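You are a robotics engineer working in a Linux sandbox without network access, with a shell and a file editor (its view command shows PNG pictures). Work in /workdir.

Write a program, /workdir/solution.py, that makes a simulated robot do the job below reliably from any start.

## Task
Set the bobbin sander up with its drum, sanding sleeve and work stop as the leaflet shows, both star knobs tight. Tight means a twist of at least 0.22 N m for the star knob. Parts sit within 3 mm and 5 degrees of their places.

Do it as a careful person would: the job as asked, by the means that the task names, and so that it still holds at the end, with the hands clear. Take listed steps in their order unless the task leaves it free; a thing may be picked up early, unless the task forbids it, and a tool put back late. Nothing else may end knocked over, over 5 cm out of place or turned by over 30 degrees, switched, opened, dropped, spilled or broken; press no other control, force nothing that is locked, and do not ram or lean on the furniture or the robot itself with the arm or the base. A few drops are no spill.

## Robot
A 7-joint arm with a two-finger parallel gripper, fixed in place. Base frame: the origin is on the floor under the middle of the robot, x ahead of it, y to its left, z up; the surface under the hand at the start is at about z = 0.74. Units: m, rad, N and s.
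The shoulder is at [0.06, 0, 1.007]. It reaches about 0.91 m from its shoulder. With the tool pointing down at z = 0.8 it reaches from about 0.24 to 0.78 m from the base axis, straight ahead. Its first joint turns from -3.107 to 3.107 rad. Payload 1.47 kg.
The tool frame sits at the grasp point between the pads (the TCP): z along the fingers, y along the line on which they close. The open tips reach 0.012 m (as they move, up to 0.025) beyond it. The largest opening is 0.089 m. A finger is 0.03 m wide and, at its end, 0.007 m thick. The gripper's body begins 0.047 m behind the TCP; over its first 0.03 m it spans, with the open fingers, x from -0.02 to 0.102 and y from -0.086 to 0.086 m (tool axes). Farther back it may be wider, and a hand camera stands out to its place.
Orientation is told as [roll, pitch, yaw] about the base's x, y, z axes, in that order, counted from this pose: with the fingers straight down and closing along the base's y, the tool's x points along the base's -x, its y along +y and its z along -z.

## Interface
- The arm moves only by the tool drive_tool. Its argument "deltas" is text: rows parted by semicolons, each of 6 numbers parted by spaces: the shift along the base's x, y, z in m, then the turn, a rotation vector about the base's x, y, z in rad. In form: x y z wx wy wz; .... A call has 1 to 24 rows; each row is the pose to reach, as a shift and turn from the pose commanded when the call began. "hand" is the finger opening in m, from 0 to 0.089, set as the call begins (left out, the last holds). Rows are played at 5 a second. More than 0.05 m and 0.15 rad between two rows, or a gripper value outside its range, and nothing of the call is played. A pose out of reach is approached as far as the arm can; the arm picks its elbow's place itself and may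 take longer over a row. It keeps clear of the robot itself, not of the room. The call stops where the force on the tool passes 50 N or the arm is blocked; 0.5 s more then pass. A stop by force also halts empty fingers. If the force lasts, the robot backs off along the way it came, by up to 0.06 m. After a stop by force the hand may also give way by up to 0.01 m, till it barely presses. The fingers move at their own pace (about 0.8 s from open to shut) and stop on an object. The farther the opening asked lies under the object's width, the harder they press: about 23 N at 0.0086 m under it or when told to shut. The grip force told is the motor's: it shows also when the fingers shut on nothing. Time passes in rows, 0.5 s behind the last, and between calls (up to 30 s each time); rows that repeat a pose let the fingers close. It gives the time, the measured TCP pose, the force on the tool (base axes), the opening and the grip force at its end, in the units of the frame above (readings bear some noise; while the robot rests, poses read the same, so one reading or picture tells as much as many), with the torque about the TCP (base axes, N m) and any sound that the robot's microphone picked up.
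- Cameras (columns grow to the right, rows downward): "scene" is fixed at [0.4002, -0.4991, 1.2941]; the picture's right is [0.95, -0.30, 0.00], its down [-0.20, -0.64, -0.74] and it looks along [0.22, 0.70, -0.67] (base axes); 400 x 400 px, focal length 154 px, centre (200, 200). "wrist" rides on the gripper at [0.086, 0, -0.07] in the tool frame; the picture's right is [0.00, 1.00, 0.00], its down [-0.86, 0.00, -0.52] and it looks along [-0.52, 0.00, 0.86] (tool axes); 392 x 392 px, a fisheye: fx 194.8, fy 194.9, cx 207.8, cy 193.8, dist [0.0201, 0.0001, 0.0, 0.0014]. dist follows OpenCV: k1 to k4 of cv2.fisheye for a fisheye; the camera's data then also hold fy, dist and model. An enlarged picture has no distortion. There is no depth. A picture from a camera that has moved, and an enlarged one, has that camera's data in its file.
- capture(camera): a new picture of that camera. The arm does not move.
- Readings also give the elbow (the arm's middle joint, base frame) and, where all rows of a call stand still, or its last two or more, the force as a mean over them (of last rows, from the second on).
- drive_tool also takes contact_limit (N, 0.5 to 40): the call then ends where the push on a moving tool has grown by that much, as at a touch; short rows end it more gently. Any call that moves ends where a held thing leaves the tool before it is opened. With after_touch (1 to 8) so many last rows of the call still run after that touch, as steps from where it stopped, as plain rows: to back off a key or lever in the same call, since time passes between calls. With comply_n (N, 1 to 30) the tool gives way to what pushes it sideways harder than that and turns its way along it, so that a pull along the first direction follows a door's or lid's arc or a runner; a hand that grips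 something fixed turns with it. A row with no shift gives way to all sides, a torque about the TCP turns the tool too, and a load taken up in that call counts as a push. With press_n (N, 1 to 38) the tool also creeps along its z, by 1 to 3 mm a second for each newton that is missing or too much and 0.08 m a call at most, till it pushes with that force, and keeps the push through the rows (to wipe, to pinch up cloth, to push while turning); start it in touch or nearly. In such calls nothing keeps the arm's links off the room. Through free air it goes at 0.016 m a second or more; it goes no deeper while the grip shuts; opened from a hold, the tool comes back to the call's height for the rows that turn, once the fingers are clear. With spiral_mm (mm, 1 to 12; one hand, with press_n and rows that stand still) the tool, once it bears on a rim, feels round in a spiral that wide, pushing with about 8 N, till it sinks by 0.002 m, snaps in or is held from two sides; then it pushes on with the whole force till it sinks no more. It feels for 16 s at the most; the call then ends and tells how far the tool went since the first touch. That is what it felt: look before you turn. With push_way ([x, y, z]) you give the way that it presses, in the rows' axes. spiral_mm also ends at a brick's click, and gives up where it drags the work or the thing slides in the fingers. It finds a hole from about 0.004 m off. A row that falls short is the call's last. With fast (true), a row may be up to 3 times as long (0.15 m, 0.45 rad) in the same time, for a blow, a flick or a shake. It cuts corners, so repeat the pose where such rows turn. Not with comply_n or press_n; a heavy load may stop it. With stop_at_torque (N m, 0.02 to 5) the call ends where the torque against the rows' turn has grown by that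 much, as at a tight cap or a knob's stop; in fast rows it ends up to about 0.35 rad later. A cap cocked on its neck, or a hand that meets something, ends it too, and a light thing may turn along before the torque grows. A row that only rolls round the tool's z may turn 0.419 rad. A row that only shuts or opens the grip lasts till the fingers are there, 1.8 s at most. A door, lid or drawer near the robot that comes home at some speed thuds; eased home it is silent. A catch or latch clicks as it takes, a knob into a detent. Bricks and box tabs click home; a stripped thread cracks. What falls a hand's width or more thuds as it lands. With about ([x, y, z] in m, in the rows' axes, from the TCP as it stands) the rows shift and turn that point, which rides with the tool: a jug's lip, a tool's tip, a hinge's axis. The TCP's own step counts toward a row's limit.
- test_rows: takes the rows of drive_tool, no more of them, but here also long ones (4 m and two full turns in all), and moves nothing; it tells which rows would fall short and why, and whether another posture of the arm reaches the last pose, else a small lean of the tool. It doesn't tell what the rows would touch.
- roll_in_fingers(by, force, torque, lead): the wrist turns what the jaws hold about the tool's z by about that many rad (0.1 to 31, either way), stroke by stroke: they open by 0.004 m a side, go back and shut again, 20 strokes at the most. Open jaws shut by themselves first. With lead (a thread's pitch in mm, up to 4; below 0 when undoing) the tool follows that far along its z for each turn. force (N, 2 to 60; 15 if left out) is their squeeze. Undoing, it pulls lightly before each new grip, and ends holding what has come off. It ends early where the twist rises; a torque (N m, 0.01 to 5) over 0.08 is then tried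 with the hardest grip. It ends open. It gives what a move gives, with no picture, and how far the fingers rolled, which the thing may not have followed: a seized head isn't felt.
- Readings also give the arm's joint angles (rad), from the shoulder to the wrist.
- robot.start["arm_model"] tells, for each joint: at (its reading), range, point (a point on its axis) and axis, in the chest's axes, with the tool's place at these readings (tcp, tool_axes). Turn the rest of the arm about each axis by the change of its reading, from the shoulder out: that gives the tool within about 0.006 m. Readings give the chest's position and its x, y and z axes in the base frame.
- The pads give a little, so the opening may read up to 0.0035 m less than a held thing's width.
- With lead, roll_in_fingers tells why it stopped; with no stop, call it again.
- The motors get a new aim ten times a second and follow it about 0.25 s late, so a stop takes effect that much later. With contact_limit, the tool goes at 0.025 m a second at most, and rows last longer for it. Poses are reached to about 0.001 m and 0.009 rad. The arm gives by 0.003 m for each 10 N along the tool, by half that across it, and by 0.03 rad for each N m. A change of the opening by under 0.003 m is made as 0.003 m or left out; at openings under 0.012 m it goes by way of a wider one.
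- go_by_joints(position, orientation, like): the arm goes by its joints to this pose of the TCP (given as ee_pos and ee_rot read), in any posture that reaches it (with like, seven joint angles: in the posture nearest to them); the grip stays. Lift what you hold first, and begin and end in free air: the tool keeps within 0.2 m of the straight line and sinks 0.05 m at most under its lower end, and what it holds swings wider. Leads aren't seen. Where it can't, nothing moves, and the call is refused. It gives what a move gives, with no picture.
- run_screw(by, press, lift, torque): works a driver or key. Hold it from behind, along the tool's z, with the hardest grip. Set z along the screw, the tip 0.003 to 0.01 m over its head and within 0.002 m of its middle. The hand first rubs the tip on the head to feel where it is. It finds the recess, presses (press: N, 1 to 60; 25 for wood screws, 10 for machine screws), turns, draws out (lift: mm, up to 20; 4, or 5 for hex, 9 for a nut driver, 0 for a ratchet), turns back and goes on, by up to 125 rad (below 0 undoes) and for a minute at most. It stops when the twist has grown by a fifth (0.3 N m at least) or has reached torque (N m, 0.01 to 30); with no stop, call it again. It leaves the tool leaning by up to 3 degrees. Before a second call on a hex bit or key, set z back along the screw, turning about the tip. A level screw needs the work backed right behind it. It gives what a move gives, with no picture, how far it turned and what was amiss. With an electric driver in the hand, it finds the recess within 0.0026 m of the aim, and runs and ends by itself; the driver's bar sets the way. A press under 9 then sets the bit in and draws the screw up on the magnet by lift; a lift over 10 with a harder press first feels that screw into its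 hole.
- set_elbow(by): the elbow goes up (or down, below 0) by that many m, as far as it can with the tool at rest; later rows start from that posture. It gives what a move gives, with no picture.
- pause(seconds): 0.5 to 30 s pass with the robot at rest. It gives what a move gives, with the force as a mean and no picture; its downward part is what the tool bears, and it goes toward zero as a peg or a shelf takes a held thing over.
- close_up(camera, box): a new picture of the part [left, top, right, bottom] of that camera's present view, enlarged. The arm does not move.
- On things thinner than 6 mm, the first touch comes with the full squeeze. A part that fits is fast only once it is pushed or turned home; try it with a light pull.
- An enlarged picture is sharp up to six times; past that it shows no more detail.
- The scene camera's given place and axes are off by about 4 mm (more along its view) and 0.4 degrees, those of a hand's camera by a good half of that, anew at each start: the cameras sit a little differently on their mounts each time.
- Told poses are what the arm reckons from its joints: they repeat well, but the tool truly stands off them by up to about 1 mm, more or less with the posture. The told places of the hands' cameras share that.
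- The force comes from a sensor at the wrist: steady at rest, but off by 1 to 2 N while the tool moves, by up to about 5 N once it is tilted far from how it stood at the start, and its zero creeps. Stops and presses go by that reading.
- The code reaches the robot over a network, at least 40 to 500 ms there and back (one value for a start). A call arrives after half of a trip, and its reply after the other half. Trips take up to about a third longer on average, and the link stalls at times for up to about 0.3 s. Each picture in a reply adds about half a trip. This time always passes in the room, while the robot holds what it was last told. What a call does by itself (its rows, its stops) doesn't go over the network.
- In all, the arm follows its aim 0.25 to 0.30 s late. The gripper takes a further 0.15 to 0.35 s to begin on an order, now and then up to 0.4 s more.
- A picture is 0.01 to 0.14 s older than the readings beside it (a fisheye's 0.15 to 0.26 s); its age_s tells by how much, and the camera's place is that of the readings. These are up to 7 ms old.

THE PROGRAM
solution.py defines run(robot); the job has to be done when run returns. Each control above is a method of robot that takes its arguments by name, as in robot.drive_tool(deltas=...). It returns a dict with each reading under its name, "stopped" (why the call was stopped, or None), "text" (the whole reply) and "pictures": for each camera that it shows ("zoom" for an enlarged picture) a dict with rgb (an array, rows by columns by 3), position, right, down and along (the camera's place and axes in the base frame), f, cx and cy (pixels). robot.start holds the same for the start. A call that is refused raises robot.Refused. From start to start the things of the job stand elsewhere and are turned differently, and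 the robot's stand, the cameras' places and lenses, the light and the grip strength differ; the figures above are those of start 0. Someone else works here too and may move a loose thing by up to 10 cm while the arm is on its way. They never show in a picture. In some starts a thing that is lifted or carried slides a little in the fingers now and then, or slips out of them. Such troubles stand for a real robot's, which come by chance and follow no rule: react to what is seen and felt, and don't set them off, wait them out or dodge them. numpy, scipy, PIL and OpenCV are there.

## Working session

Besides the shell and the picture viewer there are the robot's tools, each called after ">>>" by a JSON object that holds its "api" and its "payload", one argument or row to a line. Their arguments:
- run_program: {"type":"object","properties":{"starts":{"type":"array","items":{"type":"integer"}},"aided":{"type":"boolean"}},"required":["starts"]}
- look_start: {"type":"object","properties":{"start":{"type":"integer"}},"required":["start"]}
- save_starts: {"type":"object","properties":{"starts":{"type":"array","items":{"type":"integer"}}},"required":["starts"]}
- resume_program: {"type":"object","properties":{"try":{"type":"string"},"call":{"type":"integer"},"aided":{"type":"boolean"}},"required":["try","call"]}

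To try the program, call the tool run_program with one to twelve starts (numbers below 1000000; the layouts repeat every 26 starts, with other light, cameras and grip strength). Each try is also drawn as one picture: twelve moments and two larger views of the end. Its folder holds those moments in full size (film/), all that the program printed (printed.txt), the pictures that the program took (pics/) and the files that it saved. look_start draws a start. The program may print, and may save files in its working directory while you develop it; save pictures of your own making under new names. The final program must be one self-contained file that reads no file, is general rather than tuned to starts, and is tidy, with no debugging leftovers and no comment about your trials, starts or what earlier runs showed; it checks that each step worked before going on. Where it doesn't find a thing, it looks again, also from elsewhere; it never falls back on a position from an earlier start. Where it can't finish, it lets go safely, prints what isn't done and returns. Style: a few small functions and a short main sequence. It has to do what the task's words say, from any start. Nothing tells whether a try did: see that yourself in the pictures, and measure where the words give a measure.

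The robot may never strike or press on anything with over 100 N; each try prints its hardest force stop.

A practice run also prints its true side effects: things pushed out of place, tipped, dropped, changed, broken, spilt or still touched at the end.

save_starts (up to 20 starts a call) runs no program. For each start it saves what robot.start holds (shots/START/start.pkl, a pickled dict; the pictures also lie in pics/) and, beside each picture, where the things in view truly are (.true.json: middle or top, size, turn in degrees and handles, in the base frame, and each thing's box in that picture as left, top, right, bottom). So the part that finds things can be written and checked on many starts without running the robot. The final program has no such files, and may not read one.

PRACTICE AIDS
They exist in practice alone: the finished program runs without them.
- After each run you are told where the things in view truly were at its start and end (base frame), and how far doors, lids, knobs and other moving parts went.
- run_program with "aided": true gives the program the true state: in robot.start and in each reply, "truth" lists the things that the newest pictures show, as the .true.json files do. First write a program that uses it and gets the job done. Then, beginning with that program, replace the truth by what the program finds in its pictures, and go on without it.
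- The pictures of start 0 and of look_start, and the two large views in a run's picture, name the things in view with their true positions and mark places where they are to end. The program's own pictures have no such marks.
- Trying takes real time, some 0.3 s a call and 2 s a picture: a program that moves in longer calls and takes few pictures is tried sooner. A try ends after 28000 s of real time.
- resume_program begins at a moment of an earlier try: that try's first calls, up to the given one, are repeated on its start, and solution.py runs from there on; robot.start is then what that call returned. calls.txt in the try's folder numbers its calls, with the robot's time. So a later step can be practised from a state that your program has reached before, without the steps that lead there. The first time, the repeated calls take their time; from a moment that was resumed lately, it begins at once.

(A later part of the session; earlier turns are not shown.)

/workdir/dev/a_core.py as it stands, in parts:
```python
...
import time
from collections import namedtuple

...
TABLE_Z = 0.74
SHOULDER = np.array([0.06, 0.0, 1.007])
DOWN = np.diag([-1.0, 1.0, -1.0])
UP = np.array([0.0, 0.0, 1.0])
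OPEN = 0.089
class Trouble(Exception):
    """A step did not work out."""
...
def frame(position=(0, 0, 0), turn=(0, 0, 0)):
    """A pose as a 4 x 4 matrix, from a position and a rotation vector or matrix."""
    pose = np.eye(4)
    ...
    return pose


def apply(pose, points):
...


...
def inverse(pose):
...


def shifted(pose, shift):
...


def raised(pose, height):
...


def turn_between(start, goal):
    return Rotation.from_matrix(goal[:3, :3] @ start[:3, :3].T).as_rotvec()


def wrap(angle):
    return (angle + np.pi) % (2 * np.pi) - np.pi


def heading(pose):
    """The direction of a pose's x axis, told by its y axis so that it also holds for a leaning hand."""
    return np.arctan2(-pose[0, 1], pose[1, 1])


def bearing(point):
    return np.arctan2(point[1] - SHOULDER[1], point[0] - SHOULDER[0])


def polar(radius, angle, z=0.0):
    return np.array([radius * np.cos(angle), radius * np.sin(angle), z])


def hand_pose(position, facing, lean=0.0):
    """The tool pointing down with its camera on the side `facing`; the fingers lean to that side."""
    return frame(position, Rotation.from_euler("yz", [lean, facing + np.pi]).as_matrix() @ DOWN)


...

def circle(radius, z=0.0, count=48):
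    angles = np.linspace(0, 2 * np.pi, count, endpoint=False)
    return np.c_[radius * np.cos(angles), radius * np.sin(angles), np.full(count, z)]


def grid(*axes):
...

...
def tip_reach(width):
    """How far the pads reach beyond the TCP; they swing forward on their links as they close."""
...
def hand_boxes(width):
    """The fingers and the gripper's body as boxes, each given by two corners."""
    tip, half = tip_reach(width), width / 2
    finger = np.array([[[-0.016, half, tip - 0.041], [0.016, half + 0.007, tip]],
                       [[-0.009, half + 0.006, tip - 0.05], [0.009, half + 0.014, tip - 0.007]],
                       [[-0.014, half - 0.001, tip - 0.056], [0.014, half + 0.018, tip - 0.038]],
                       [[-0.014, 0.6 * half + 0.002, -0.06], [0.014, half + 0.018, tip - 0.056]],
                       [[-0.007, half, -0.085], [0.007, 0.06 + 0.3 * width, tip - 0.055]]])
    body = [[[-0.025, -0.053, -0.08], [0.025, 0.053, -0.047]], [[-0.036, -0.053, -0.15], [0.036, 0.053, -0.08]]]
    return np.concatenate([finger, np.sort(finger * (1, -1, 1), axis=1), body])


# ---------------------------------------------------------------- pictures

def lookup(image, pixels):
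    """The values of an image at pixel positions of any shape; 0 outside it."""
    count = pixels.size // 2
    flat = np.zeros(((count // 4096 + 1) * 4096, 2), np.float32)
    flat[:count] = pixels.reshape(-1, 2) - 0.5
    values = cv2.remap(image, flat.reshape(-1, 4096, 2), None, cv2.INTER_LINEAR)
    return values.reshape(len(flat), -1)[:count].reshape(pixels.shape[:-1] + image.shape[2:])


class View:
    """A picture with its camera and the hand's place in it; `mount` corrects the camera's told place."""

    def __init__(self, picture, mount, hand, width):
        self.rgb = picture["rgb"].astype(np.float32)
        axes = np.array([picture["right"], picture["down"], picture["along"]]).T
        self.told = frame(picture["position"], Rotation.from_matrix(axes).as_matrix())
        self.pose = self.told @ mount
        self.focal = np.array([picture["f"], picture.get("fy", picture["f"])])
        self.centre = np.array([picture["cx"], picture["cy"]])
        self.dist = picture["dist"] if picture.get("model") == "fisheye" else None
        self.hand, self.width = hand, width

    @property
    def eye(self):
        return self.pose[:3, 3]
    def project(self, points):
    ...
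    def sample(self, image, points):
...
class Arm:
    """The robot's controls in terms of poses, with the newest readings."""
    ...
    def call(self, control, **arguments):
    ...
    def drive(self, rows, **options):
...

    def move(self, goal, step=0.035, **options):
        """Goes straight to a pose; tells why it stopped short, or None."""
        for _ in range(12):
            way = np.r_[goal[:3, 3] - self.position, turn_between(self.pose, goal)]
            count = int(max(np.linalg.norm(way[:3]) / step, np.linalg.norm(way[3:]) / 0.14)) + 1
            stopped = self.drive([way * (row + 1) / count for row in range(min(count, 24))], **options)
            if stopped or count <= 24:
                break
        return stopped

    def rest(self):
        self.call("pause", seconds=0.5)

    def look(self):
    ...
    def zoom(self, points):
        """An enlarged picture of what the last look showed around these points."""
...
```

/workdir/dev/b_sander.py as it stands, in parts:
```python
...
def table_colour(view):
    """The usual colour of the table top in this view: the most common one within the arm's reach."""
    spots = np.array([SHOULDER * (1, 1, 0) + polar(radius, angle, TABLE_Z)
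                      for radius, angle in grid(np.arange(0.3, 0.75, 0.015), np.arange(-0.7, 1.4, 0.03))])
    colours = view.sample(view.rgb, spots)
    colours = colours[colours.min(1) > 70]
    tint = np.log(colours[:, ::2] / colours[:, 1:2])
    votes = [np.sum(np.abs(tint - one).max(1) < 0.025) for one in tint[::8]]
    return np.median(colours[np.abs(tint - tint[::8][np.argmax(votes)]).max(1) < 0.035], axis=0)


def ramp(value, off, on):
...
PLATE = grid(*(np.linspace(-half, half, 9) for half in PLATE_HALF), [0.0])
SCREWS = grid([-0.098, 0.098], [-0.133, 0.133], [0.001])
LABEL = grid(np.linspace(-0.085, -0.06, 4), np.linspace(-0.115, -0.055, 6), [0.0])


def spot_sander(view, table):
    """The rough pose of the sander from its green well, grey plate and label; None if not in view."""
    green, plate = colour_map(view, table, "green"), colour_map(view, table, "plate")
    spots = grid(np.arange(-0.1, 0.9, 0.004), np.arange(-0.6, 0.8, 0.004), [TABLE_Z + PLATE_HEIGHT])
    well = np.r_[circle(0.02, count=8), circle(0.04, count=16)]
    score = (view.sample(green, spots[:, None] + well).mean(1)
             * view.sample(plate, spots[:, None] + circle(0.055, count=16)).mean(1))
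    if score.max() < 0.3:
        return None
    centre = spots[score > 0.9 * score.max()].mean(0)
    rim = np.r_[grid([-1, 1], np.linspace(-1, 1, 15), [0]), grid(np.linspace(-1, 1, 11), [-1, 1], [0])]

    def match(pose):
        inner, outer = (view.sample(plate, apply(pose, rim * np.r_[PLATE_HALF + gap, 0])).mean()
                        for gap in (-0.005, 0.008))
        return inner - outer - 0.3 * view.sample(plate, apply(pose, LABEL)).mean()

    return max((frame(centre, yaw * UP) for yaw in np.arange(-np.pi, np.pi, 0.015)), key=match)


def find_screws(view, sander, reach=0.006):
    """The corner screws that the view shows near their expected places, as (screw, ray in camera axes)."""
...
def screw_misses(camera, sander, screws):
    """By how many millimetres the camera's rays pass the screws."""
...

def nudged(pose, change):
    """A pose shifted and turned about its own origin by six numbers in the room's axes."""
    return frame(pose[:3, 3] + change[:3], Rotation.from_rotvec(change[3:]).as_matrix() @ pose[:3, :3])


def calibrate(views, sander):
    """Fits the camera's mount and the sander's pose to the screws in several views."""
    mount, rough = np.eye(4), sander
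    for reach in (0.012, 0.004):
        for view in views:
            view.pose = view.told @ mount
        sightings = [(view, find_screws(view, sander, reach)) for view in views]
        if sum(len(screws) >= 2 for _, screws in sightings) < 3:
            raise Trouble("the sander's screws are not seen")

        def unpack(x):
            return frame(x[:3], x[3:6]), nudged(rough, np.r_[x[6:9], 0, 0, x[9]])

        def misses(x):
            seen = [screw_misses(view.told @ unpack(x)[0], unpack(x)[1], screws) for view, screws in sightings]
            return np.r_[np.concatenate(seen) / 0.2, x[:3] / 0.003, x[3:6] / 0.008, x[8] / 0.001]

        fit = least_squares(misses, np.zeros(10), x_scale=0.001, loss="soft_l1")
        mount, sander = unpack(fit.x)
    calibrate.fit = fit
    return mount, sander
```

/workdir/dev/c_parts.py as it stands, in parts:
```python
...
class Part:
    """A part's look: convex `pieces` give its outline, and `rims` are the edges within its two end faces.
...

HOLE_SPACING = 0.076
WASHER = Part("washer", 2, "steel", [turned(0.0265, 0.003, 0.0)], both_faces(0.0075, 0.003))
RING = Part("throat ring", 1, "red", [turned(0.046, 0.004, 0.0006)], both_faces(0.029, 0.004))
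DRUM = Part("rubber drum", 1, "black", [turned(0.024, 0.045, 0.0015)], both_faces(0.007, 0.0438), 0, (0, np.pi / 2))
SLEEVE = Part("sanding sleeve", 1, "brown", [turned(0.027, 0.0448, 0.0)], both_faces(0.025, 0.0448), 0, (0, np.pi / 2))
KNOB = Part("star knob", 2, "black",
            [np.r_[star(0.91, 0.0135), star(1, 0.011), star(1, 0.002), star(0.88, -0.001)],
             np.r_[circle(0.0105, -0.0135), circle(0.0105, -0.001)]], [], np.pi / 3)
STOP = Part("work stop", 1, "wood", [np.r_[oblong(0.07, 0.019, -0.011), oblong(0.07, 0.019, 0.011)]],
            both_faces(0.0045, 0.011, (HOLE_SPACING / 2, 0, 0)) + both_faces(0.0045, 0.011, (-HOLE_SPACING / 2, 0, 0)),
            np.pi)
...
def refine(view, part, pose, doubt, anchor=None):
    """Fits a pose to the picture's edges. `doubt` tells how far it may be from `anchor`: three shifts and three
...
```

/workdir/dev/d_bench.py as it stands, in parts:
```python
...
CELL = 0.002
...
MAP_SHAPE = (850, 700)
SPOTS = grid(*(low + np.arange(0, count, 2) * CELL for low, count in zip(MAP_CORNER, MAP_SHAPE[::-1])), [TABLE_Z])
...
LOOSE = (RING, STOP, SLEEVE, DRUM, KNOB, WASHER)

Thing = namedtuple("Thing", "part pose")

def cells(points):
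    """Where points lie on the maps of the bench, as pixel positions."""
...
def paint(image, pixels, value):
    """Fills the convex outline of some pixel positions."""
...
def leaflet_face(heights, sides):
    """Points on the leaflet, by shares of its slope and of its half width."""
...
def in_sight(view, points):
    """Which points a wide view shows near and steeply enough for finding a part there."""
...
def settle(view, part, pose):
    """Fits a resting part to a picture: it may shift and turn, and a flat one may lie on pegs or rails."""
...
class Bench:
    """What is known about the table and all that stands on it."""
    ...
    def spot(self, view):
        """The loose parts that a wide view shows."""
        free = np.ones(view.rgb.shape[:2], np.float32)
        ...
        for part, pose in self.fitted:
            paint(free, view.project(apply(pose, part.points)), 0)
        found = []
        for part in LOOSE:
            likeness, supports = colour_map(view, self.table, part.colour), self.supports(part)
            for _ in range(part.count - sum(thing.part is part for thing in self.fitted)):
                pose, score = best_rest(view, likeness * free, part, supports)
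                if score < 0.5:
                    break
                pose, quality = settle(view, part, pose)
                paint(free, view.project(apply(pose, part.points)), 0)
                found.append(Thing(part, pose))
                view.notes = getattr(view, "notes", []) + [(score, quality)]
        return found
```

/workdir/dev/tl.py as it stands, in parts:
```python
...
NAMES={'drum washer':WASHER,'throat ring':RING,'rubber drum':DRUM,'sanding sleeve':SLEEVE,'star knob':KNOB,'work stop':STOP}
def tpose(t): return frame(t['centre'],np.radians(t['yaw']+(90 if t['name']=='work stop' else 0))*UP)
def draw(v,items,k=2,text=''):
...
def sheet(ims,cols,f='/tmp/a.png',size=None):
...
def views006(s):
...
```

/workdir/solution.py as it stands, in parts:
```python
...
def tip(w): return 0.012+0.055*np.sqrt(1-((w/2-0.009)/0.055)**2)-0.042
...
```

```bash
cd /workdir; python3 - <<'E'
s=open('dev/a_core.py').read()
a=s.index('def hand_pose('); b=s.index('def circle(')
s=s[:a]+'''def hand_pose(position, facing, lean=0.0, roll=0.0):
    """The tool pointing down with its camera on the side `facing`; the fingers lean to that side."""
    return frame(position, Rotation.from_euler("xyz", [roll, lean, facing + np.pi]).as_matrix() @ DOWN)


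def arm_terms(pose):
    """A hand's pose as the arm has it: radius, bearing, height, facing counted from the bearing, lean and roll."""
    roll, lean, yaw = Rotation.from_matrix(pose[:3, :3] @ DOWN).as_euler("xyz")
    angle = bearing(pose[:3, 3])
    return np.array([np.hypot(*(pose[:2, 3] - SHOULDER[:2])), angle, pose[2, 3], wrap(yaw + np.pi - angle), lean, roll])


def arm_pose(radius, angle, height, facing=0.0, lean=0.0, roll=0.0):
    position = (SHOULDER[0] + radius * np.cos(angle), SHOULDER[1] + radius * np.sin(angle), height)
    return hand_pose(position, angle + facing, lean, roll)


'''+s[b:]
a=s.index('def heading('); b=s.index('def bearing(')
s=s[:a]+s[b:]
a=s.index('def polar('); b=s.index('def hand_pose(')
s=s[:a]+s[b:]
s=s.replace('''def wrap(angle):''','''def distance(one, other):
    return np.linalg.norm(one[:3, 3] - other[:3, 3])


def wrap(angle):''')
s=s.replace('''    return np.concatenate([finger, np.sort(finger * (1, -1, 1), axis=1), body])
''','''    return np.concatenate([finger, np.sort(finger * (1, -1, 1), axis=1), body])


def hand_points(*widths):
    """Points on the hand at these openings, on its camera and on the wrist behind it."""
    extras = [[[-0.053, -0.03, -0.12], [-0.03, 0.03, -0.082]], [[0.075, -0.018, -0.092], [0.108, 0.018, -0.057]],
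              [[0.03, -0.012, -0.12], [0.08, 0.012, -0.085]], [[-0.042, -0.042, -0.26], [0.042, 0.042, -0.15]]]
    boxes = np.unique(np.concatenate([hand_boxes(width) for width in widths] + [extras]), axis=0)
    points = []
    for low, high in boxes:
        spacing = 0.008 if high[2] > -0.1 else 0.02
        block = grid(*(np.linspace(a, b, int((b - a) / spacing) + 2) for a, b in zip(low, high)))
        points.append(block[np.any((block == low) | (block == high), axis=1)])
    return np.concatenate(points)


def reach_margin(pose):
    """By how much the wrist stays short of the arm's full stretch."""
    flange = apply(pose, (0, 0, -0.247)) - SHOULDER
    along = flange @ pose[:3, 2]
    return 0.6488 - np.hypot(along, np.sqrt(flange @ flange - along ** 2) - 0.076)


def within_reach(pose):
    """The pose, drawn toward the shoulder if it is out of reach."""
    while reach_margin(pose) < 0.004:
        pose = shifted(pose, 0.003 * (SHOULDER - pose[:3, 3]) * (1, 1, 0))
    return pose
''')
a=s.index('    def move(self'); b=s.index('    def rest(')
s=s[:a]+'''    def follow(self, poses, step=0.035, **options):
        """Goes through these poses in straight lines; tells why it stopped short, or None."""
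        path, last = [], self.pose
        for pose in poses:
            way = np.r_[pose[:3, 3] - last[:3, 3], turn_between(last, pose)]
            count = int(max(np.linalg.norm(way[:3]) / step, np.linalg.norm(way[3:]) / 0.13)) + 1
            path += [nudged(last, way * (row + 1) / count) for row in range(count)]
            last = pose
        while path:
            here = self.pose
            rows = [np.r_[pose[:3, 3] - here[:3, 3], turn_between(here, pose)] for pose in path[:20]]
            stopped = self.drive(rows, **options)
            if stopped:
                return stopped
            path = path[20:]

    def move(self, goal, **options):
        return self.follow([goal], **options)

    def set_fingers(self, width):
        self.drive([np.zeros(6)] * 6, hand=float(np.clip(width, 0, OPEN)))

'''+s[b:]
nud='''def nudged(pose, change):
    """A pose shifted and turned about its own origin by six numbers in the room's axes."""
    return frame(pose[:3, 3] + change[:3], Rotation.from_rotvec(change[3:]).as_matrix() @ pose[:3, :3])


'''
s=s.replace('def turn_between(',nud+'def turn_between(')
open('dev/a_core.py','w').write(s)
s=open('dev/b_sander.py').read()
s=s.replace(nud,'')
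s=s.replace('''    spots = np.array([SHOULDER * (1, 1, 0) + polar(radius, angle, TABLE_Z)
                      for radius, angle in grid(np.arange(0.3, 0.75, 0.015), np.arange(-0.7, 1.4, 0.03))])
''','''    radius, angle = grid(np.arange(0.3, 0.75, 0.015), np.arange(-0.7, 1.4, 0.03)).T
    spots = np.c_[SHOULDER[0] + radius * np.cos(angle), radius * np.sin(angle), np.full(len(angle), TABLE_Z)]
''')
s=s.replace('''    """The rough pose of the sander from its green well, grey plate and label; None if not in view."""''','''    """The rough pose of the sander from its green well and grey plate; None if it is not in view."""''')
s=s.replace('''        return inner - outer - 0.3 * view.sample(plate, apply(pose, LABEL)).mean()

    return max((frame(centre, yaw * UP) for yaw in np.arange(-np.pi, np.pi, 0.015)), key=match)''','''        return inner - outer

    return max((frame(centre, (bearing(centre) + yaw) * UP) for yaw in np.arange(-1.57, 1.57, 0.015)), key=match)''')
s=s.replace("LABEL = grid(np.linspace(-0.085, -0.06, 4), np.linspace(-0.115, -0.055, 6), [0.0])\n","""HOLE_SPACING = 0.076
SPINDLE_TIP = np.array([0.0, 0.0, 0.101])
STUD_TIP = np.array([-HOLE_SPACING / 2, 0.1, 0.037])
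PIN_TIP = np.array([HOLE_SPACING / 2, 0.1, 0.016])
""")
s=s.replace('''    calibrate.fit = fit
    return mount, sander
''','''    return mount, sander


def sander_in(view, sander):
    """The sander's pose as one view has it, which takes out the arm's own errors in this posture."""
    screws = find_screws(view, sander, 0.005)

    def misses(x):
        return np.r_[np.array(screw_misses(view.pose, nudged(sander, np.r_[x[:3], 0, 0, x[3]]), screws)) / 0.2,
                     x / (0.001, 0.001, 0.0005, 0.004)]

    x = least_squares(misses, np.zeros(4), x_scale=0.001, loss="soft_l1").x
    return nudged(sander, np.r_[x[:3], 0, 0, x[3]])
''')
open('dev/b_sander.py','w').write(s)
s=open('dev/c_parts.py').read()
s=s.replace("HOLE_SPACING = 0.076\n","")
open('dev/c_parts.py','w').write(s)
s=open('dev/tl.py').read()
s+='''
def heading(pose): return np.arctan2(-pose[0, 1], pose[1, 1])
'''
open('dev/tl.py','w').write(s)
E
python3 - <<'E'
s=open('/workdir/dev/d_bench.py').read()
s=s.replace('Thing = namedtuple("Thing", "part pose")','Thing = namedtuple("Thing", "part pose")')
s=s.replace('''                paint(free, view.project(apply(pose, part.points)), 0)
                found.append(Thing(part, pose))
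                view.notes = getattr(view, "notes", []) + [(score, quality)]
        return found
''','''                paint(free, view.project(apply(pose, part.points)), 0)
                L("    spot", part.name, pose[:3, 3], round(pose[2, 2], 2), round(score, 2), round(quality, 2))  #D
                if quality > 0.45 and score + quality > 1.1:
                    found.append(Thing(part, pose))
        return found

    def update(self, view):
        """Takes in what a wide view shows, and gives that; what it does not show is remembered."""
        seen = self.spot(view)
        unseen = [old for old in self.loose
                  if not any(new.part is old.part and distance(new.pose, old.pose) < 0.04 for new in seen)]
        known = seen + sorted(unseen, key=lambda thing: in_sight(view, thing.pose[:3, 3]))
        self.loose = [thing for part in LOOSE for thing in [one for one in known if one.part is part][:self.left(part)]]
        return seen

    def left(self, part):
        return part.count - sum(thing.part is part for thing in self.fitted)

    def forget(self, thing):
        self.loose = [other for other in self.loose if other.part is not thing.part
                      or distance(other.pose, thing.pose) > 0.03]

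    def relief(self, things):
        """A map of heights: the table, the sander, the leaflet and these things."""
        posts = [circle(radius) + tip for radius, tip in ((0.0065, SPINDLE_TIP), (0.004, STUD_TIP), (0.004, PIN_TIP))]
        shapes = [apply(self.sander, points) for points in [PLATE] + posts]
        shapes += [apply(self.leaflet, leaflet_face([low, low + 0.05], [-1.04, 1.04])) for low in np.arange(0, 1, 0.05)]
        shapes += [apply(pose, part.points) for part, pose in things]
        heights = np.full(MAP_SHAPE, TABLE_Z, np.float32)
        for points in sorted(shapes, key=lambda points: points[:, 2].max()):
            paint(heights, cells(points), points[:, 2].max())
        return heights
''')
s=s.replace("range(part.count - sum(thing.part is part for thing in self.fitted))","range(self.left(part))")
open('/workdir/dev/d_bench.py','w').write(s)
E
cat > dev/e_moves.py <<'E'


# ---------------------------------------------------------------- keeping clear

def widened(heights, gap):
    """A map of heights with all that stands on the table made wider by `gap`."""
    size = 2 * round(gap / CELL) + 1
    return cv2.dilate(heights, cv2.getStructuringElement(cv2.MORPH_ELLIPSE, (size, size)))


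def headroom(heights, points):
    """How far the lowest of these points lies above a map of heights."""
    column, row = np.clip(cells(points).astype(int), 0, np.array(MAP_SHAPE[::-1]) - 1).T
    return (points[:, 2] - heights[row, column]).min()


class Room:
    """Judges poses of the hand by the arm's reach and by the room that they leave to the things around."""

    def __init__(self, heights):
        self.tight = widened(heights, 0.002)
        self.layers = [widened(heights, gap) + gap * (widened(heights, gap) > TABLE_Z + 0.001)
                       for gap in (0.006, 0.012, 0.02)]

    def strain(self, pose, points):
        """0 for an easy pose, more for an awkward one, and infinite for one that cannot be taken."""
        facing, margin = arm_terms(pose)[3], reach_margin(pose)
        inner = np.hypot(*(apply(pose, (0, 0, -0.247)) - SHOULDER)[:2])
        if margin < 0.004 or inner < 0.2 or abs(facing) > 2.6 or pose[2, 2] > -0.55:
            return np.inf
        points = apply(pose, points)
        if headroom(self.tight, points) < 0.0005:
            return np.inf
        cramped = sum(cost for cost, layer in zip((2, 1, 0.3), self.layers) if headroom(layer, points) < 0)
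        return cramped + 0.2 * facing ** 2 + ramp(margin, 0.02, 0.004) + ramp(inner, 0.28, 0.2)

    def best(self, choices, points):
        """Of (cost, pose, anything more), the one whose cost and strain are least; None if none can be taken."""
        best, least = None, np.inf
        for choice in sorted(choices, key=lambda choice: choice[0]):
            if choice[0] >= least:
                break
            total = choice[0] + self.strain(choice[1], points)
            if total < least:
                best, least = choice, total
        return best


def route(start, goal, points, heights):
    """Poses that lead round the arm's base from start to goal, with the points above the map of heights."""
    first, last = arm_terms(start), arm_terms(goal)
    count = int(np.linalg.norm((last - first) / (0.025, 0.025 / max(first[0], last[0]), 0.03, 0.1, 0.1, 0.1))) + 2
    routes = []
    for bow in (0, 0.06, 0.12):
        terms = np.linspace(first, last, count)
        terms[:, 0] -= bow * np.sqrt(np.abs(np.sin(np.linspace(0, np.pi, count))))
        needed = np.array([term[2] - min(0, headroom(heights, apply(arm_pose(*term), points))) for term in terms])
        needed = np.max([needed, np.r_[needed[0], needed[:-1]], np.r_[needed[1:], needed[-1]]], axis=0)
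        terms[:, 2] = np.minimum(np.maximum.accumulate(needed), np.maximum.accumulate(needed[::-1])[::-1])
        routes.append((terms[:, 2].max() + 0.7 * bow, [within_reach(arm_pose(*term)) for term in terms]))
    return min(routes, key=lambda choice: choice[0])[1]


def travel(arm, bench, goal, load=None, opening=None):
    """Takes the hand to a pose in free air. `load` are the points of a held part in tool axes; an empty hand stays
    above the height of all loose parts, since they may have been moved."""
    heights = widened(bench.relief(bench.loose + bench.fitted), 0.016) + 0.012
    points = hand_points(arm.width, opening or arm.width)
    if load is None:
        heights = np.maximum(heights, FREE_HEIGHT)
    else:
        points = np.r_[points, load]
    poses = route(arm.pose, goal, points, heights)
    options = {} if opening is None else {"hand": opening}
    stopped = arm.follow(poses + [goal], **options)
    if stopped:
        raise Trouble(f"the arm stopped on its way: {stopped}")
E
cat > dev/f_take.py <<'E'


# ---------------------------------------------------------------- looking round

def first_look(arm):
    """Finds the sander roughly; gives the table's colour and the sander's pose."""
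    for angle in (0.35, 0.9, -0.2):
        pose = arm_pose(0.42, angle, 1.1, lean=0.35)
        arm.call("go_by_joints", position=pose[:3, 3].tolist(), like=[angle, -0.3, 0, 1.5, 0, 1.6, 0],
                 orientation=Rotation.from_matrix(pose[:3, :3] @ DOWN).as_euler("xyz").tolist())
        view = arm.look()
        table = table_colour(view)
        sander = spot_sander(view, table)
        if sander is not None:
            return table, sander
    raise Trouble("the sander is not seen")


def lookout(sander, side):
    """A pose from which the camera overlooks the bench to one side of the sander."""
    return arm_pose(0.46, bearing(apply(sander, (0, side, 0))), 1.06, lean=0.45)


def survey(arm):
    """Measures the sander and the camera's mount, and takes stock of the bench."""
    table, sander = first_look(arm)
    above, angle = sander[:3, 3] + 0.19 * UP, bearing(sander[:3, 3])
    views = []
    for facing, lean in ((0, 0.7), (1, 0), (2, 0), (0, 0), (-2, 0), (-1, 0)):
        arm.move(within_reach(hand_pose(above, angle + facing, lean)))
        views.append(arm.look())
    arm.mount, sander = calibrate(views, sander)
    sides = []
    for side in (-0.3, 0.0, 0.27):
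        arm.move(lookout(sander, side))
        sides.append(arm.look())
    bench = Bench(table, sander, sides)
    for view in sides[1:2] + sides[::2]:
        bench.update(view)
    return bench


def find(arm, bench, part):
    """A loose part of this kind; if none is known, the arm looks round for one."""
    for side in (-0.3, 0.27, 0.0, -0.55, 0.5, None):
        things = [thing for thing in bench.loose if thing.part is part]
        if things:
            return min(things, key=lambda thing: arm_terms(thing.pose)[0] - thing.pose[2, 2])
        if side is None:
            raise Trouble(f"no {part.name} is seen")
        travel(arm, bench, lookout(bench.sander, side), opening=OPEN)
        bench.update(arm.look())


# ---------------------------------------------------------------- taking a part

FREE_HEIGHT = TABLE_Z + 0.105

# The width between the pads, the opening for the approach, the points to grip in the part's frame and how far the
# pads' lowest corner may go under them, and the leans of the hand, each with the best first.
Handling = namedtuple("Handling", "width opening points depths leans")
HANDLING = {
    WASHER: Handling(0.054, 0.068, [(0, 0, 0)], (0.008, 0.002), (0.7, 0.9, 0.35, 0)),
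    RING: Handling(0.0175, 0.034, [(0, 0.0375, 0), (0, -0.0375, 0)], (0.002,), (0.7, 0.9, 0.35, 0)),
    DRUM: Handling(0.048, 0.072, [(0, 0, 0.031)], (0.015,), (0, 0.35, 0.7, 0.9, -0.7)),
    SLEEVE: Handling(0.054, 0.076, [(0, 0, 0.031)], (0.015,), (0, 0.35, 0.7, 0.9, -0.7)),
    KNOB: Handling(0.035, 0.056, [(0, 0, 0.006)], (0.008,), (0, 0.35, 0.7, 0.9)),
    STOP: Handling(0.038, 0.06, [(0, 0, 0), (-0.025, 0, 0), (-0.05, 0, 0)], (0.008,), (0.7, 0.35, 0.9, 0)),
}


def pad_point(width, lean, depth):
    """The point in tool axes that lies midway across the pads, `depth` above their lowest corner."""
    sine = abs(np.sin(lean))
    run = min(0.016, depth / (2 * sine + 1e-9))
    return np.array([np.sign(lean) * (run - 0.016), 0, tip_reach(width) - (depth - run * sine) / np.cos(lean)])


def holds(part):
    """The ways to hold a part, as (cost, the hand's pose in the part's frame)."""
    way = HANDLING[part]
    rolls = (0, 0.15, -0.15, 0.3, -0.3, 0.45, -0.45) if part is STOP else (0,)
    for point, depth, lean, roll in product(way.points, way.depths, way.leans, rolls):
        hand = hand_pose((0, 0, 0), 0, lean, roll)
        hand[:3, 3] = point + 0.022 * abs(roll) * UP - apply(hand, pad_point(way.width, lean, depth))
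        yield 0.7 * way.leans.index(lean) + 3 * way.depths.index(depth) + 20 * abs(point[0]) + 8 * abs(roll), hand


def yaws(period):
    return [frame(turn=yaw * UP) for yaw in np.arange(0, 2 * np.pi - 0.01, period or np.pi / 18)]


def choose_hold(bench, thing, step):
    """The hand's pose for taking a thing, and whether it can be fitted in that hold or has to be set down first."""
    part, pose = thing
    way = HANDLING[part]
    others = [other for other in bench.loose if distance(other.pose, pose) > 0.015]
    room = Room(bench.relief(others + bench.fitted))
    ends = [pose, pose @ frame(turn=(np.pi, 0, 0))] if part in (DRUM, SLEEVE) else [pose]
    at_sander = Room(bench.relief(others + step.obstacles(bench)))
    choices = []
    for cost, hold in holds(part):
        direct = step.release(bench, at_sander, hold) is not None
        choices += [(cost + (0 if direct else 6), end @ yaw @ hold, end @ yaw, direct)
                    for end in ends for yaw in yaws(part.period)]
    best = room.best(choices, hand_points(way.width, way.opening))
    if best is None:
        raise Trouble(f"the hand cannot get at the {part.name}")
    L("    hold", part.name, round(best[0], 2), arm_terms(best[1]), best[3], round(reach_margin(best[1]), 3))  #D
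    return best[1:]


def close_look(arm, part, pose):
    """A resting part's pose from an enlarged picture, and how well it fits."""
    return settle(arm.zoom(apply(pose, part.points)), part, pose)


def over(pose):
    """The pose from which the hand goes down to this one."""
    lowest = apply(pose, hand_points(OPEN / 2))[:, 2].min()
    return within_reach(raised(pose, max(0.04, FREE_HEIGHT + 0.005 - lowest)))


def approach(arm, bench, step):
    """Brings the open hand over a loose part; gives the hand's pose for the grip, the part's pose and whether the
    part can be fitted from that hold."""
    part = step.part
    for _ in range(8):
        thing = find(arm, bench, part)
        travel(arm, bench, over(choose_hold(bench, thing, step)[0]), opening=HANDLING[part].opening)
        seen = [new for new in bench.update(arm.look()) if new.part is part and distance(new.pose, thing.pose) < 0.035]
        if not seen:
            bench.forget(thing)
            continue
        pose, quality = close_look(arm, part, seen[0].pose)
        D("close", part, pose, quality)  #D
        if quality > 0.5:
            return choose_hold(bench, Thing(part, pose), step)
        bench.forget(thing)
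    raise Trouble(f"the {part.name} is not seen clearly")


def take(arm, bench, step):
    """Grips and lifts a loose part; gives the hand's pose in the part's frame and whether it suits the fitting."""
    part, way = step.part, HANDLING[step.part]
    grip, pose, direct = approach(arm, bench, step)
    hold = inverse(pose) @ grip
    if distance(arm.pose, over(grip)) > 0.01 or np.linalg.norm(turn_between(arm.pose, grip)) > 0.1:
        travel(arm, bench, over(grip))
    arm.follow([within_reach(raised(grip, 0.04)), grip], contact_limit=4)
    if distance(arm.pose, grip) > 0.003:
        raise Trouble(f"the fingers touched something beside the {part.name}")
    arm.look()
    found, quality = close_look(arm, part, pose)
    D("between", part, found, quality)  #D
    if quality < 0.5 or distance(found, pose) > 0.005:
        raise Trouble(f"the {part.name} is no longer between the fingers")
    arm.move(shifted(grip, (found[:3, 3] - pose[:3, 3]) * (1, 1, 0)), contact_limit=4)
    arm.set_fingers(way.width - 0.011)
    if not way.width - 0.005 < arm.width < way.width + 0.005:
        raise Trouble(f"the fingers did not close on the {part.name}")
    bench.forget(Thing(part, pose))
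    if arm.move(within_reach(raised(arm.pose, 0.02)), step=0.01):
        raise Trouble(f"the {part.name} was not lifted")
    return hold, direct


def set_down(arm, bench, part, hold):
    """Stands a held part on a free spot where the hand can take it in any way."""
    heights = bench.relief(bench.loose + bench.fitted)
    free = cv2.distanceTransform(((heights < TABLE_Z + 0.001) & (bench.top > 0)).astype(np.uint8), cv2.DIST_L2, 5)
    radius = np.hypot(*(SPOTS - SHOULDER)[:, :2].T)
    merit = (np.minimum(lookup(free, cells(SPOTS)) * CELL, 0.11) - 0.1 * np.linalg.norm(SPOTS - arm.position, axis=1)
             - np.maximum(np.abs(radius - 0.54) - 0.12, 0))
    spot = frame(SPOTS[merit.argmax()] + part.half[2] * UP)
    best = Room(heights).best([(0, spot @ yaw @ hold, spot @ yaw) for yaw in yaws(0)], hand_points(OPEN / 2))
    if best is None:
        raise Trouble(f"there is no room to set the {part.name} down")
    travel(arm, bench, raised(best[1], 0.02), load=apply(inverse(hold), part.points))
    arm.move(raised(best[1], -0.003), step=0.004, contact_limit=2)
    arm.set_fingers(HANDLING[part].opening)
    arm.move(over(arm.pose))
    bench.loose.append(Thing(part, best[2]))
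E
cat > dev/g_fit.py <<'E'


# ---------------------------------------------------------------- fitting a part

class Step:
    """A step of the leaflet: a part goes down over the post with this `tip` to its `seat`, both in the sander's
    frame. The fingers let go of it `drop` above the seat."""

    def __init__(self, name, part, seat, tip, drop):
        self.name, self.part, self.seat, self.drop = name, part, frame(seat), drop
        self.entry = tip[2] + part.half[2] - seat[2]

    def obstacles(self, bench):
        """The fitted parts that the hand has to keep clear of; it works close to those on the same axis."""
        seat = bench.sander @ self.seat
        return [thing for thing in bench.fitted if np.linalg.norm(thing.pose[:2, 3] - seat[:2, 3]) > 0.05]

    def release(self, bench, room, hold):
        """The best (cost, hand's pose, part's seat in the sander's frame, drop) for letting go from this hold."""
        lean, roll = arm_terms(hold)[4:]
        if abs(roll) > 0.01 or lean < -0.01 or (self.part is KNOB and lean > 0.01):
            return None
        way = HANDLING[self.part]
        seats = [self.seat @ yaw for yaw in yaws(np.pi if self.part is STOP else np.pi / 9)]
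        drops = (self.drop, 0.07) if self.part is WASHER else (self.drop,)
        choices = [(50 * drop, raised(bench.sander @ seat @ hold, drop + 0.003), seat, drop)
                   for seat in seats for drop in drops
                   if reach_margin(raised(bench.sander @ seat @ hold, self.entry + 0.008)) > 0.004]
        return room.best(choices, hand_points(way.width + 0.008))


STEPS = (
    Step("lower washer", WASHER, (0, 0, -0.013), SPINDLE_TIP, 0.02),
    Step("throat ring", RING, (0, 0, -0.004), SPINDLE_TIP, 0.005),
    Step("rubber drum", DRUM, (0, 0, 0.035), SPINDLE_TIP, 0.0),
    Step("sanding sleeve", SLEEVE, (0, 0, 0.035), SPINDLE_TIP, 0.0),
    Step("upper washer", WASHER, (0, 0, 0.083), SPINDLE_TIP, 0.006),
    Step("spindle's star knob", KNOB, (0, 0, 0.0995), SPINDLE_TIP, 0.008),
    Step("work stop", STOP, (0, STUD_TIP[1], 0.011), STUD_TIP, 0.0),
    Step("stud's star knob", KNOB, (*STUD_TIP[:2], 0.0355), STUD_TIP, 0.008),
)


def squeezed(part, width):
    """The look of a part between the pads: the drum and the sleeve give in the grip."""
    if part not in (DRUM, SLEEVE):
        return part
    share = min(1, (width + 0.0003) / (2 * part.half[1]))
    scale = np.array([1 + (1 - share) / 3, share, 1])
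    return Part(part.name, part.count, part.colour, [piece * scale for piece in part.pieces],
                [rim * scale for rim in part.rims])


def measure_hold(arm, part, hold):
    """The hand's pose in the held part's frame, from the newest look and an enlarged picture."""
    shape, expected = squeezed(part, arm.width), arm.pose @ inverse(hold)
    doubt = np.array([0.002, 0.002, 0.002, 0.02, 0.02, 0.03 if part.period else 1e-4])
    pose = refine(arm.wide, shape, expected, doubt)[0]
    pose, quality = refine(arm.zoom(apply(pose, part.points)), shape, pose, doubt, expected)
    D("held", part, pose, quality, expected)  #D
    if quality < 0.5:
        raise Trouble(f"the {part.name} is not seen in the fingers")
    return inverse(pose) @ arm.pose


def line_up(arm, bench, step, seat, hold, height):
    """Steers the held part to `height` over its seat; gives the hand's pose with the part seated, and the hold."""
    for _ in range(3):
        sander = sander_in(arm.look(), bench.sander)
        hold = measure_hold(arm, step.part, hold)
        seated = sander @ seat @ hold
        miss = np.linalg.norm((arm.pose @ inverse(hold) - sander @ seat)[:2, 3])
        turn = np.linalg.norm(turn_between(arm.pose, seated))
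        L("    line_up", round(miss * 1000, 2), round(turn, 3), (sander - bench.sander)[:3, 3] * 1000)  #D
        if miss < 0.0005 and turn < 0.02:
            break
        arm.move(raised(seated, height), contact_limit=4)
    return seated, hold


def lower(arm, seated, drop):
    """Lowers the hand by feel toward `drop` above its seated pose; gives how far above that pose it ends."""
    for _ in range(4):
        before = arm.position[2]
        stopped = arm.move(raised(seated, drop), step=0.01, contact_limit=4)
        if not stopped or before - arm.position[2] < 0.001:
            break
    return arm.position[2] - seated[2, 3]


def put_on(arm, bench, step, hold):
    """Carries a held part to the sander, lowers it over its post and lets go."""
    part = step.part
    _, _, seat, drop = step.release(bench, Room(bench.relief(bench.loose + step.obstacles(bench))), hold)
    hover = step.entry + 0.008
    travel(arm, bench, raised(bench.sander @ seat @ hold, hover), load=apply(inverse(hold), part.points))
    seated, hold = line_up(arm, bench, step, seat, hold, hover)
    if part is RING:
        lower(arm, seated, 0.018)
        seated, hold = line_up(arm, bench, step, seat, hold, 0.018)
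    left = lower(arm, seated, drop - 0.001)
    L("    left", round(left * 1000, 1), "drop", drop)  #D
    D("lowered", part, arm.pose @ inverse(hold), 0, look=arm)  #D
    arm.set_fingers(HANDLING[part].width + 0.01)
    return seat


def tighten(arm, bench, step):
    """Screws a knob down, stroke by stroke, till the twist rises."""
    seat = bench.sander @ step.seat
    angle = bearing(seat[:3, 3])
    height = seat[2, 3] + 0.008 + 0.023
    start = 1.5 if step.seat[1, 3] == 0 else 2.7
    for stroke in range(25):
        position = np.r_[seat[:2, 3], height]
        arm.follow([hand_pose(position, angle + facing) for facing in np.linspace(arm_terms(arm.pose)[3], start, 4)], hand=0.054)
        if arm.call("roll_in_fingers", by=np.pi, torque=0.33, lead=1.25):
            break
        height -= 0.0005
    L("    strokes", stroke)  #D


def check(arm, bench, step, seat):
    """Tells where the part is, in its seat's frame."""
    pose = bench.sander @ seat
    arm.move(within_reach(raised(arm.pose, max(0.03, bench.sander[2, 3] + 0.15 - arm.position[2]))))
    pose = sander_in(arm.look(), bench.sander) @ seat
    found, quality = refine(arm.zoom(apply(pose, step.part.points)), step.part, pose,
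                            np.array([0.001, 0.001, 0.003, 0.03, 0.03, 0.3 if step.part.period else 1e-4]))
    D("check", step.part, found, quality, pose)  #D


def fit(arm, bench, step):
    hold, direct = take(arm, bench, step)
    if not direct:
        set_down(arm, bench, step.part, hold)
        hold, direct = take(arm, bench, step)
    seat = put_on(arm, bench, step, hold)
    if step.part is KNOB:
        tighten(arm, bench, step)
    check(arm, bench, step, seat)
    bench.fitted.append(Thing(step.part, bench.sander @ step.seat))
E
cat > dev/z_main.py <<'E'


def run(robot):
    robot = Spy(robot)  #D
    arm = Arm(robot)
    bench = survey(arm)
    keep(arm, bench)  #D
    for step in STEPS:
        L("STEP", step.name)  #D
        try:
            fit(arm, bench, step)
        except Trouble as trouble:
            print(step.name, trouble)
            L("TROUBLE", trouble); arm.look(); robot.capture(camera="scene")  #D
            return
E
sed -i 's/^from collections import namedtuple/from collections import namedtuple\nfrom itertools import product/' dev/a_core.py
cat > dev/dbg.py <<'E'


import pickle as _pickle
np.set_printoptions(precision=4,suppress=True,linewidth=200)
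_log=open('log.txt','w')
def L(*a):
    print(*a,file=_log,flush=True)
_TN={'washer':'drum washer'}
_ST={'truth':[],'n':0}
def D(tag,part,pose,quality,expected=None,look=None):
    if look is not None: look.look()
    ts=[t for t in _ST['truth'] or [] if t['name']==_TN.get(part.name,part.name)]
    t=min(ts,key=lambda t:np.linalg.norm(t['centre']-pose[:3,3])) if ts else None
    s=f"    {tag} {part.name} @{_ST['n']} {pose[:3,3]} q={quality:.2f} tilt={np.round(np.degrees(pose[:2,2]),1)}"
    if expected is not None: s+=f" off={np.round(apply(inverse(expected),pose[:3,3])*1000,1)} rot={np.round(np.degrees(Rotation.from_matrix(expected[:3,:3].T@pose[:3,:3]).as_rotvec()),1)}"
    if t: s+=f" | true {t['centre']} tilt {t['tilt']} yaw {t['yaw']} err={np.round((pose[:3,3]-t['centre'])*1000,1)}"
    L(s)
    _pickle.dump(dict(tag=tag,part=part.name,pose=pose,quality=quality,expected=expected,true=t),open('note%03d_%s.pkl'%(_ST['n'],tag),'wb'))
def keep(arm,bench):
    _pickle.dump(dict(S=bench.sander,mount=arm.mount,table=bench.table,leaflet=bench.leaflet,top=bench.top.astype(bool)),open('data.pkl','wb'))
    L('S',bench.sander[:3,3],np.degrees(np.arctan2(bench.sander[1,0],bench.sander[0,0])),'mount',arm.mount[:3,3]*1000)
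class Spy:
    def __init__(s,robot): s.r=robot; s.start=robot.start; s.Refused=robot.Refused; s.n=0; s.last=robot.start
    def __getattr__(s,name):
        def f(**k):
            s.n+=1; _ST['n']=s.n
            try: r=getattr(s.r,name)(**k)
            except s.Refused as e:
                L(f"  #{s.n} {name} REFUSED {e}"); raise
            if 'ee_pos' in r:
                s.last=r
                kk={a:(round(b,4) if isinstance(b,float) else b) for a,b in k.items() if a not in('deltas','like','orientation','position')}
                if 'deltas' in k: kk['n']=k['deltas'].count(';')+1
                extra=[l for l in r['text'].split('\n') if not l.startswith(('t:','ee_','wrist_f','ft_t','grip_','joint','elbow','chest'))]
                extra=' '.join(extra).replace('the force on the tool changed by as much as was asked; the commanded pose now lies on the row\'s line, as far along as the tool got','CONTACT')
                L(f"  #{s.n} {name[:5]} {kk} t={r['t']} p={r['ee_pos']} r={r['ee_rot']} F={r['wrist_force']} T={r['ft_torque']} w={r['grip_width']} g={r['grip_force']} J={np.round(r['joint angles'],1).tolist()}",extra)
            elif r.get('pictures'):
                l=s.last
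                if name=='capture': _ST['truth']=r.get('truth')
                p=dict(list(r['pictures'].values())[0]); p['rgb']=cv2.imencode('.png',p['rgb'])[1]
                _pickle.dump(dict(reading={a:b for a,b in l.items() if a!='pictures'},truth=r.get('truth'),pic=p,camera=k['camera']),open('pic%03d.pkl'%s.n,'wb'))
                L(f"  #{s.n} {name}")
            return r
        return f
E
cat > dev/build.sh <<'E'
#!/bin/bash
# build.sh [final] : joins the pieces into solution.py
cd /workdir/dev
if [ "$1" = final ]; then cat [a-y]_*.py z_main.py | grep -v '  #D$' > ../solution.py
else cat [a-y]_*.py dbg.py ${1:-z_main.py} > ../solution.py; fi
python3 -m pyflakes ../solution.py 2>/dev/null; python3 -m py_compile ../solution.py && wc -l ../solution.py
E
chmod +x dev/build.sh
cat >> dev/tl.py <<'E'
def L(*a): pass
def D(*a,**k): pass
def load(d,n):
    """view number n of a run"""
    if not d.startswith('/'): d='/workdir/runs/'+d
    q=pickle.load(open(d+'/pic%03d.pkl'%n,'rb')); r=q['reading']; p=q['pic']; p['rgb']=cv2.imdecode(p['rgb'],1)
    data=pickle.load(open(d+'/data.pkl','rb')) if os.path.exists(d+'/data.pkl') else dict(mount=np.eye(4))
    H=frame(r['ee_pos'],Rotation.from_euler('xyz',r['ee_rot']).as_matrix()@DOWN)
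    v=View(p,data['mount'] if q['camera']=='wrist' else np.eye(4),H,r['grip_width']); v.truth=q['truth']; v.data=data; v.reading=r
    return v
def bench_of(d):
    if not d.startswith('/'): d='/workdir/runs/'+d
    data=pickle.load(open(d+'/data.pkl','rb')); B=Bench.__new__(Bench)
    B.table,B.sander,B.top,B.leaflet,B.loose,B.fitted=data['table'],data['S'],data['top'].astype(np.float32),data['leaflet'],[],[]
    return B
PARTS={p.name:p for p in LOOSE}
E
cat > dev/show.py <<'E'
import sys
exec(open('/workdir/dev/tl.py').read())
d=sys.argv[1]; cols=int(sys.argv[2]); size=int(sys.argv[3]); ims=[]
for a in sys.argv[4:]:
    dd,n=(a.split(':') if ':' in a else (d,a)); n=int(n); v=load(dd,n); items=[]
    for f in glob.glob('/workdir/runs/'+dd+'/note%03d_*.pkl'%n):
        q=pickle.load(open(f,'rb')); items.append((PARTS[q['part']],q['pose']))
    ims.append(draw(v,items,k=2,text=a))
sheet(ims,cols,size=size)
E
dev/build.sh
cat > /tmp/off.py <<'E'
exec(open('/workdir/dev/tl.py').read())
def L(*a): print(*a,end=' |')
for s in (0,1,6,9,10):
    vs,d=views006(s); B=Bench(d['table'],d['S'],[vs[0],vs[6],vs[7]])
    B.loose=[Thing(NAMES[t['name']],tpose(t)) for t in d['truth'] if t['name'] in NAMES]
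    print(s)
    for st in STEPS:
        t0=time.time(); th=find(None,B,st.part); g,p,direct=choose_hold(B,th,st); B.forget(th)
        r=st.release(B,Room(B.relief(B.loose+st.obstacles(B))),inverse(p)@g)
        print(r and (arm_terms(r[1]),r[3]),round(time.time()-t0,1))
        B.fitted.append(Thing(st.part,B.sander@st.seat))
E
python3 /tmp/off.py
```

```text
1198 ../solution.py
0
    hold washer 0.0 [ 0.53  0.63  0.78 -0.04  0.7   0.  ] True 0.32 |(array([ 0.5 ,  0.22,  0.84,  0.13,  0.7 , -0.  ]), 0.07) 0.7
    hold throat ring 0.7 [0.64 0.58 0.79 0.01 0.9  0.  ] True 0.236 |(array([ 0.49,  0.15,  0.8 , -0.15,  0.9 ,  0.  ]), 0.005) 0.4
    hold rubber drum 0.0 [ 0.69 -0.26  0.82 -0.28  0.    0.  ] True 0.031 |(array([0.51, 0.22, 0.84, 0.13, 0.  , 0.  ]), 0.0) 0.3
    hold sanding sleeve 0.0 [ 0.61 -0.54  0.82 -0.07  0.    0.  ] True 0.11 |(array([0.51, 0.22, 0.84, 0.13, 0.  , 0.  ]), 0.0) 0.4
    hold washer 0.0 [ 0.57  0.77  0.78 -0.01  0.7   0.  ] True 0.283 |(array([0.5 , 0.22, 0.88, 0.13, 0.7 , 0.  ]), 0.006) 0.4
    hold star knob 0.0 [ 0.46 -0.78  0.78  0.07  0.    0.  ] True 0.268 |(array([0.51, 0.22, 0.9 , 0.13, 0.  , 0.  ]), 0.008) 0.3
    hold work stop 0.0 [ 0.38 -0.47  0.77  1.08  0.7  -0.  ] True 0.389 |(array([ 0.53,  0.4 ,  0.8 , -0.4 ,  0.7 ,  0.  ]), 0.0) 0.3
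    hold star knob 0.0 [ 0.46 -0.15  0.78  1.44  0.    0.  ] True 0.266 |(array([ 0.5 ,  0.43,  0.83, -0.08,  0.  ,  0.  ]), 0.008) 0.3
1
    hold washer 0.0 [0.58 1.21 0.78 0.63 0.7  0.  ] True 0.255 |(array([ 0.61,  0.79,  0.84, -0.01,  0.7 ,  0.  ]), 0.07) 0.3
    hold throat ring 0.7 [0.67 1.29 0.79 0.02 0.9  0.  ] True 0.199 |(array([ 0.6 ,  0.85,  0.8 , -0.07,  0.9 ,  0.  ]), 0.005) 0.2
    hold rubber drum 0.0 [ 0.71  0.41  0.82 -0.34  0.    0.  ] True 0.014 |(array([ 0.61,  0.79,  0.84, -0.01,  0.  ,  0.  ]), 0.0) 0.3
    hold sanding sleeve 0.7 [0.73 0.28 0.83 0.05 0.35 0.  ] True 0.071 |(array([ 0.61,  0.79,  0.85, -0.01,  0.35,  0.  ]), 0.0) 0.3
    hold washer 0.0 [ 0.6   1.35  0.78 -0.04  0.7   0.  ] True 0.254 |(array([ 0.61,  0.79,  0.88, -0.01,  0.7 ,  0.  ]), 0.006) 0.4
    hold star knob 0.0 [0.6  0.29 0.78 0.67 0.   0.  ] True 0.125 |(array([ 0.61,  0.79,  0.9 , -0.01,  0.  ,  0.  ]), 0.008) 0.2
    hold work stop 8.4 [ 0.8   0.52  0.78 -1.14  0.7  -0.3 ] False 0.029 |None 0.3
    hold star knob 0.0 [ 0.61  0.16  0.78 -0.05  0.    0.  ] True 0.118 |(array([0.58, 0.96, 0.83, 0.17, 0.  , 0.  ]), 0.008) 0.2
6
    hold washer 0.0 [0.62 1.12 0.78 0.28 0.7  0.  ] True 0.228 |(array([ 0.61,  0.79,  0.84, -0.01,  0.7 ,  0.  ]), 0.07) 0.3
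    hold throat ring 0.7 [0.72 1.22 0.79 0.   0.9  0.  ] True 0.156 |(array([ 0.61,  0.85,  0.8 , -0.07,  0.9 ,  0.  ]), 0.005) 0.2
    hold rubber drum 0.0 [0.66 0.25 0.82 0.03 0.   0.  ] True 0.057 |(array([ 0.61,  0.79,  0.84, -1.05,  0.  ,  0.  ]), 0.0) 0.2
    hold sanding sleeve 0.7 [ 0.76  0.33  0.83 -0.02  0.35  0.  ] True 0.043 |(array([ 0.61,  0.79,  0.85, -0.01,  0.35, -0.  ]), 0.0) 0.2
    hold washer 0.0 [ 0.64  1.26  0.78 -0.04  0.7   0.  ] True 0.22 |(array([ 0.61,  0.79,  0.88, -0.01,  0.7 ,  0.  ]), 0.006) 0.2
    hold star knob 0.0 [ 0.45  0.33  0.78 -0.02  0.    0.  ] True 0.276 |(array([ 0.61,  0.79,  0.9 , -0.01,  0.  ,  0.  ]), 0.008) 0.2
    hold work stop 8.4 [ 0.62  0.48  0.78  0.22  0.7  -0.3 ] False 0.21 |None 0.2
    hold star knob 0.0 [0.68 0.13 0.78 0.44 0.   0.  ] True 0.05 |(array([0.58, 0.96, 0.83, 0.17, 0.  , 0.  ]), 0.008) 0.1
9
    hold washer 0.0 [ 0.47  0.8   0.78 -0.12  0.7   0.  ] True 0.383 |(array([ 0.5 ,  0.22,  0.85,  0.13,  0.7 , -0.  ]), 0.07) 0.3
    hold throat ring 0.7 [ 0.54  0.61  0.79 -0.27  0.9   0.  ] True 0.328 |(array([ 0.49,  0.15,  0.8 , -0.15,  0.9 ,  0.  ]), 0.005) 0.3
    hold rubber drum 0.0 [ 0.37 -0.3   0.82  0.    0.    0.  ] True 0.35 |(array([0.51, 0.22, 0.84, 0.13, 0.  , 0.  ]), 0.0) 0.2
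    hold sanding sleeve 0.0 [ 0.63 -0.16  0.82 -1.19  0.    0.  ] True 0.091 |(array([0.51, 0.22, 0.84, 0.13, 0.  , 0.  ]), 0.0) 0.2
    hold washer 0.0 [ 0.55  0.86  0.78 -0.    0.7   0.  ] True 0.304 |(array([ 0.5 ,  0.22,  0.88,  0.13,  0.7 , -0.  ]), 0.006) 0.2
    hold star knob 0.0 [ 0.31  0.23  0.78 -0.27  0.    0.  ] True 0.414 |(array([0.51, 0.22, 0.9 , 0.13, 0.  , 0.  ]), 0.008) 0.1
    hold work stop 0.0 [ 0.49 -0.18  0.77 -0.04  0.7   0.  ] True 0.362 |(array([ 0.53,  0.41,  0.8 , -0.4 ,  0.7 ,  0.  ]), 0.0) 0.2
    hold star knob 0.0 [ 0.55 -0.32  0.78  0.16  0.    0.  ] True 0.175 |(array([ 0.5 ,  0.43,  0.84, -0.08,  0.  ,  0.  ]), 0.008) 0.1
10
    hold washer 0.0 [0.61 1.48 0.78 0.29 0.7  0.  ] True 0.246 |(array([0.63, 1.03, 0.84, 0.11, 0.7 , 0.  ]), 0.07) 0.4
    hold throat ring 0.7 [0.71 1.4  0.79 0.01 0.9  0.  ] True 0.169 |(array([0.63, 0.97, 0.8 , 0.17, 0.9 , 0.  ]), 0.005) 0.3
    hold rubber drum 0.0 [0.33 0.65 0.82 0.03 0.   0.  ] True 0.388 |(array([0.63, 1.03, 0.84, 0.1 , 0.  , 0.  ]), 0.0) 0.3
    hold sanding sleeve 0.0 [0.7  0.63 0.82 0.07 0.   0.  ] True 0.017 |(array([0.63, 1.03, 0.84, 0.1 , 0.  , 0.  ]), 0.0) 0.3
    hold washer 0.0 [ 0.66  1.59  0.78 -0.    0.7   0.  ] True 0.2 |(array([0.63, 1.03, 0.88, 0.11, 0.7 , 0.  ]), 0.006) 0.3
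    hold star knob 0.0 [0.47 0.53 0.78 0.24 0.   0.  ] True 0.257 |(array([0.63, 1.03, 0.9 , 0.1 , 0.  , 0.  ]), 0.008) 0.2
    hold work stop 0.0 [0.39 1.01 0.77 1.48 0.7  0.  ] True 0.314 |(array([ 0.66,  1.18,  0.8 , -0.39,  0.7 ,  0.  ]), 0.0) 0.2
    hold star knob 7.4 [ 0.83  0.58  0.78 -0.32  0.7   0.  ] False 0.02 |None 0.2
```

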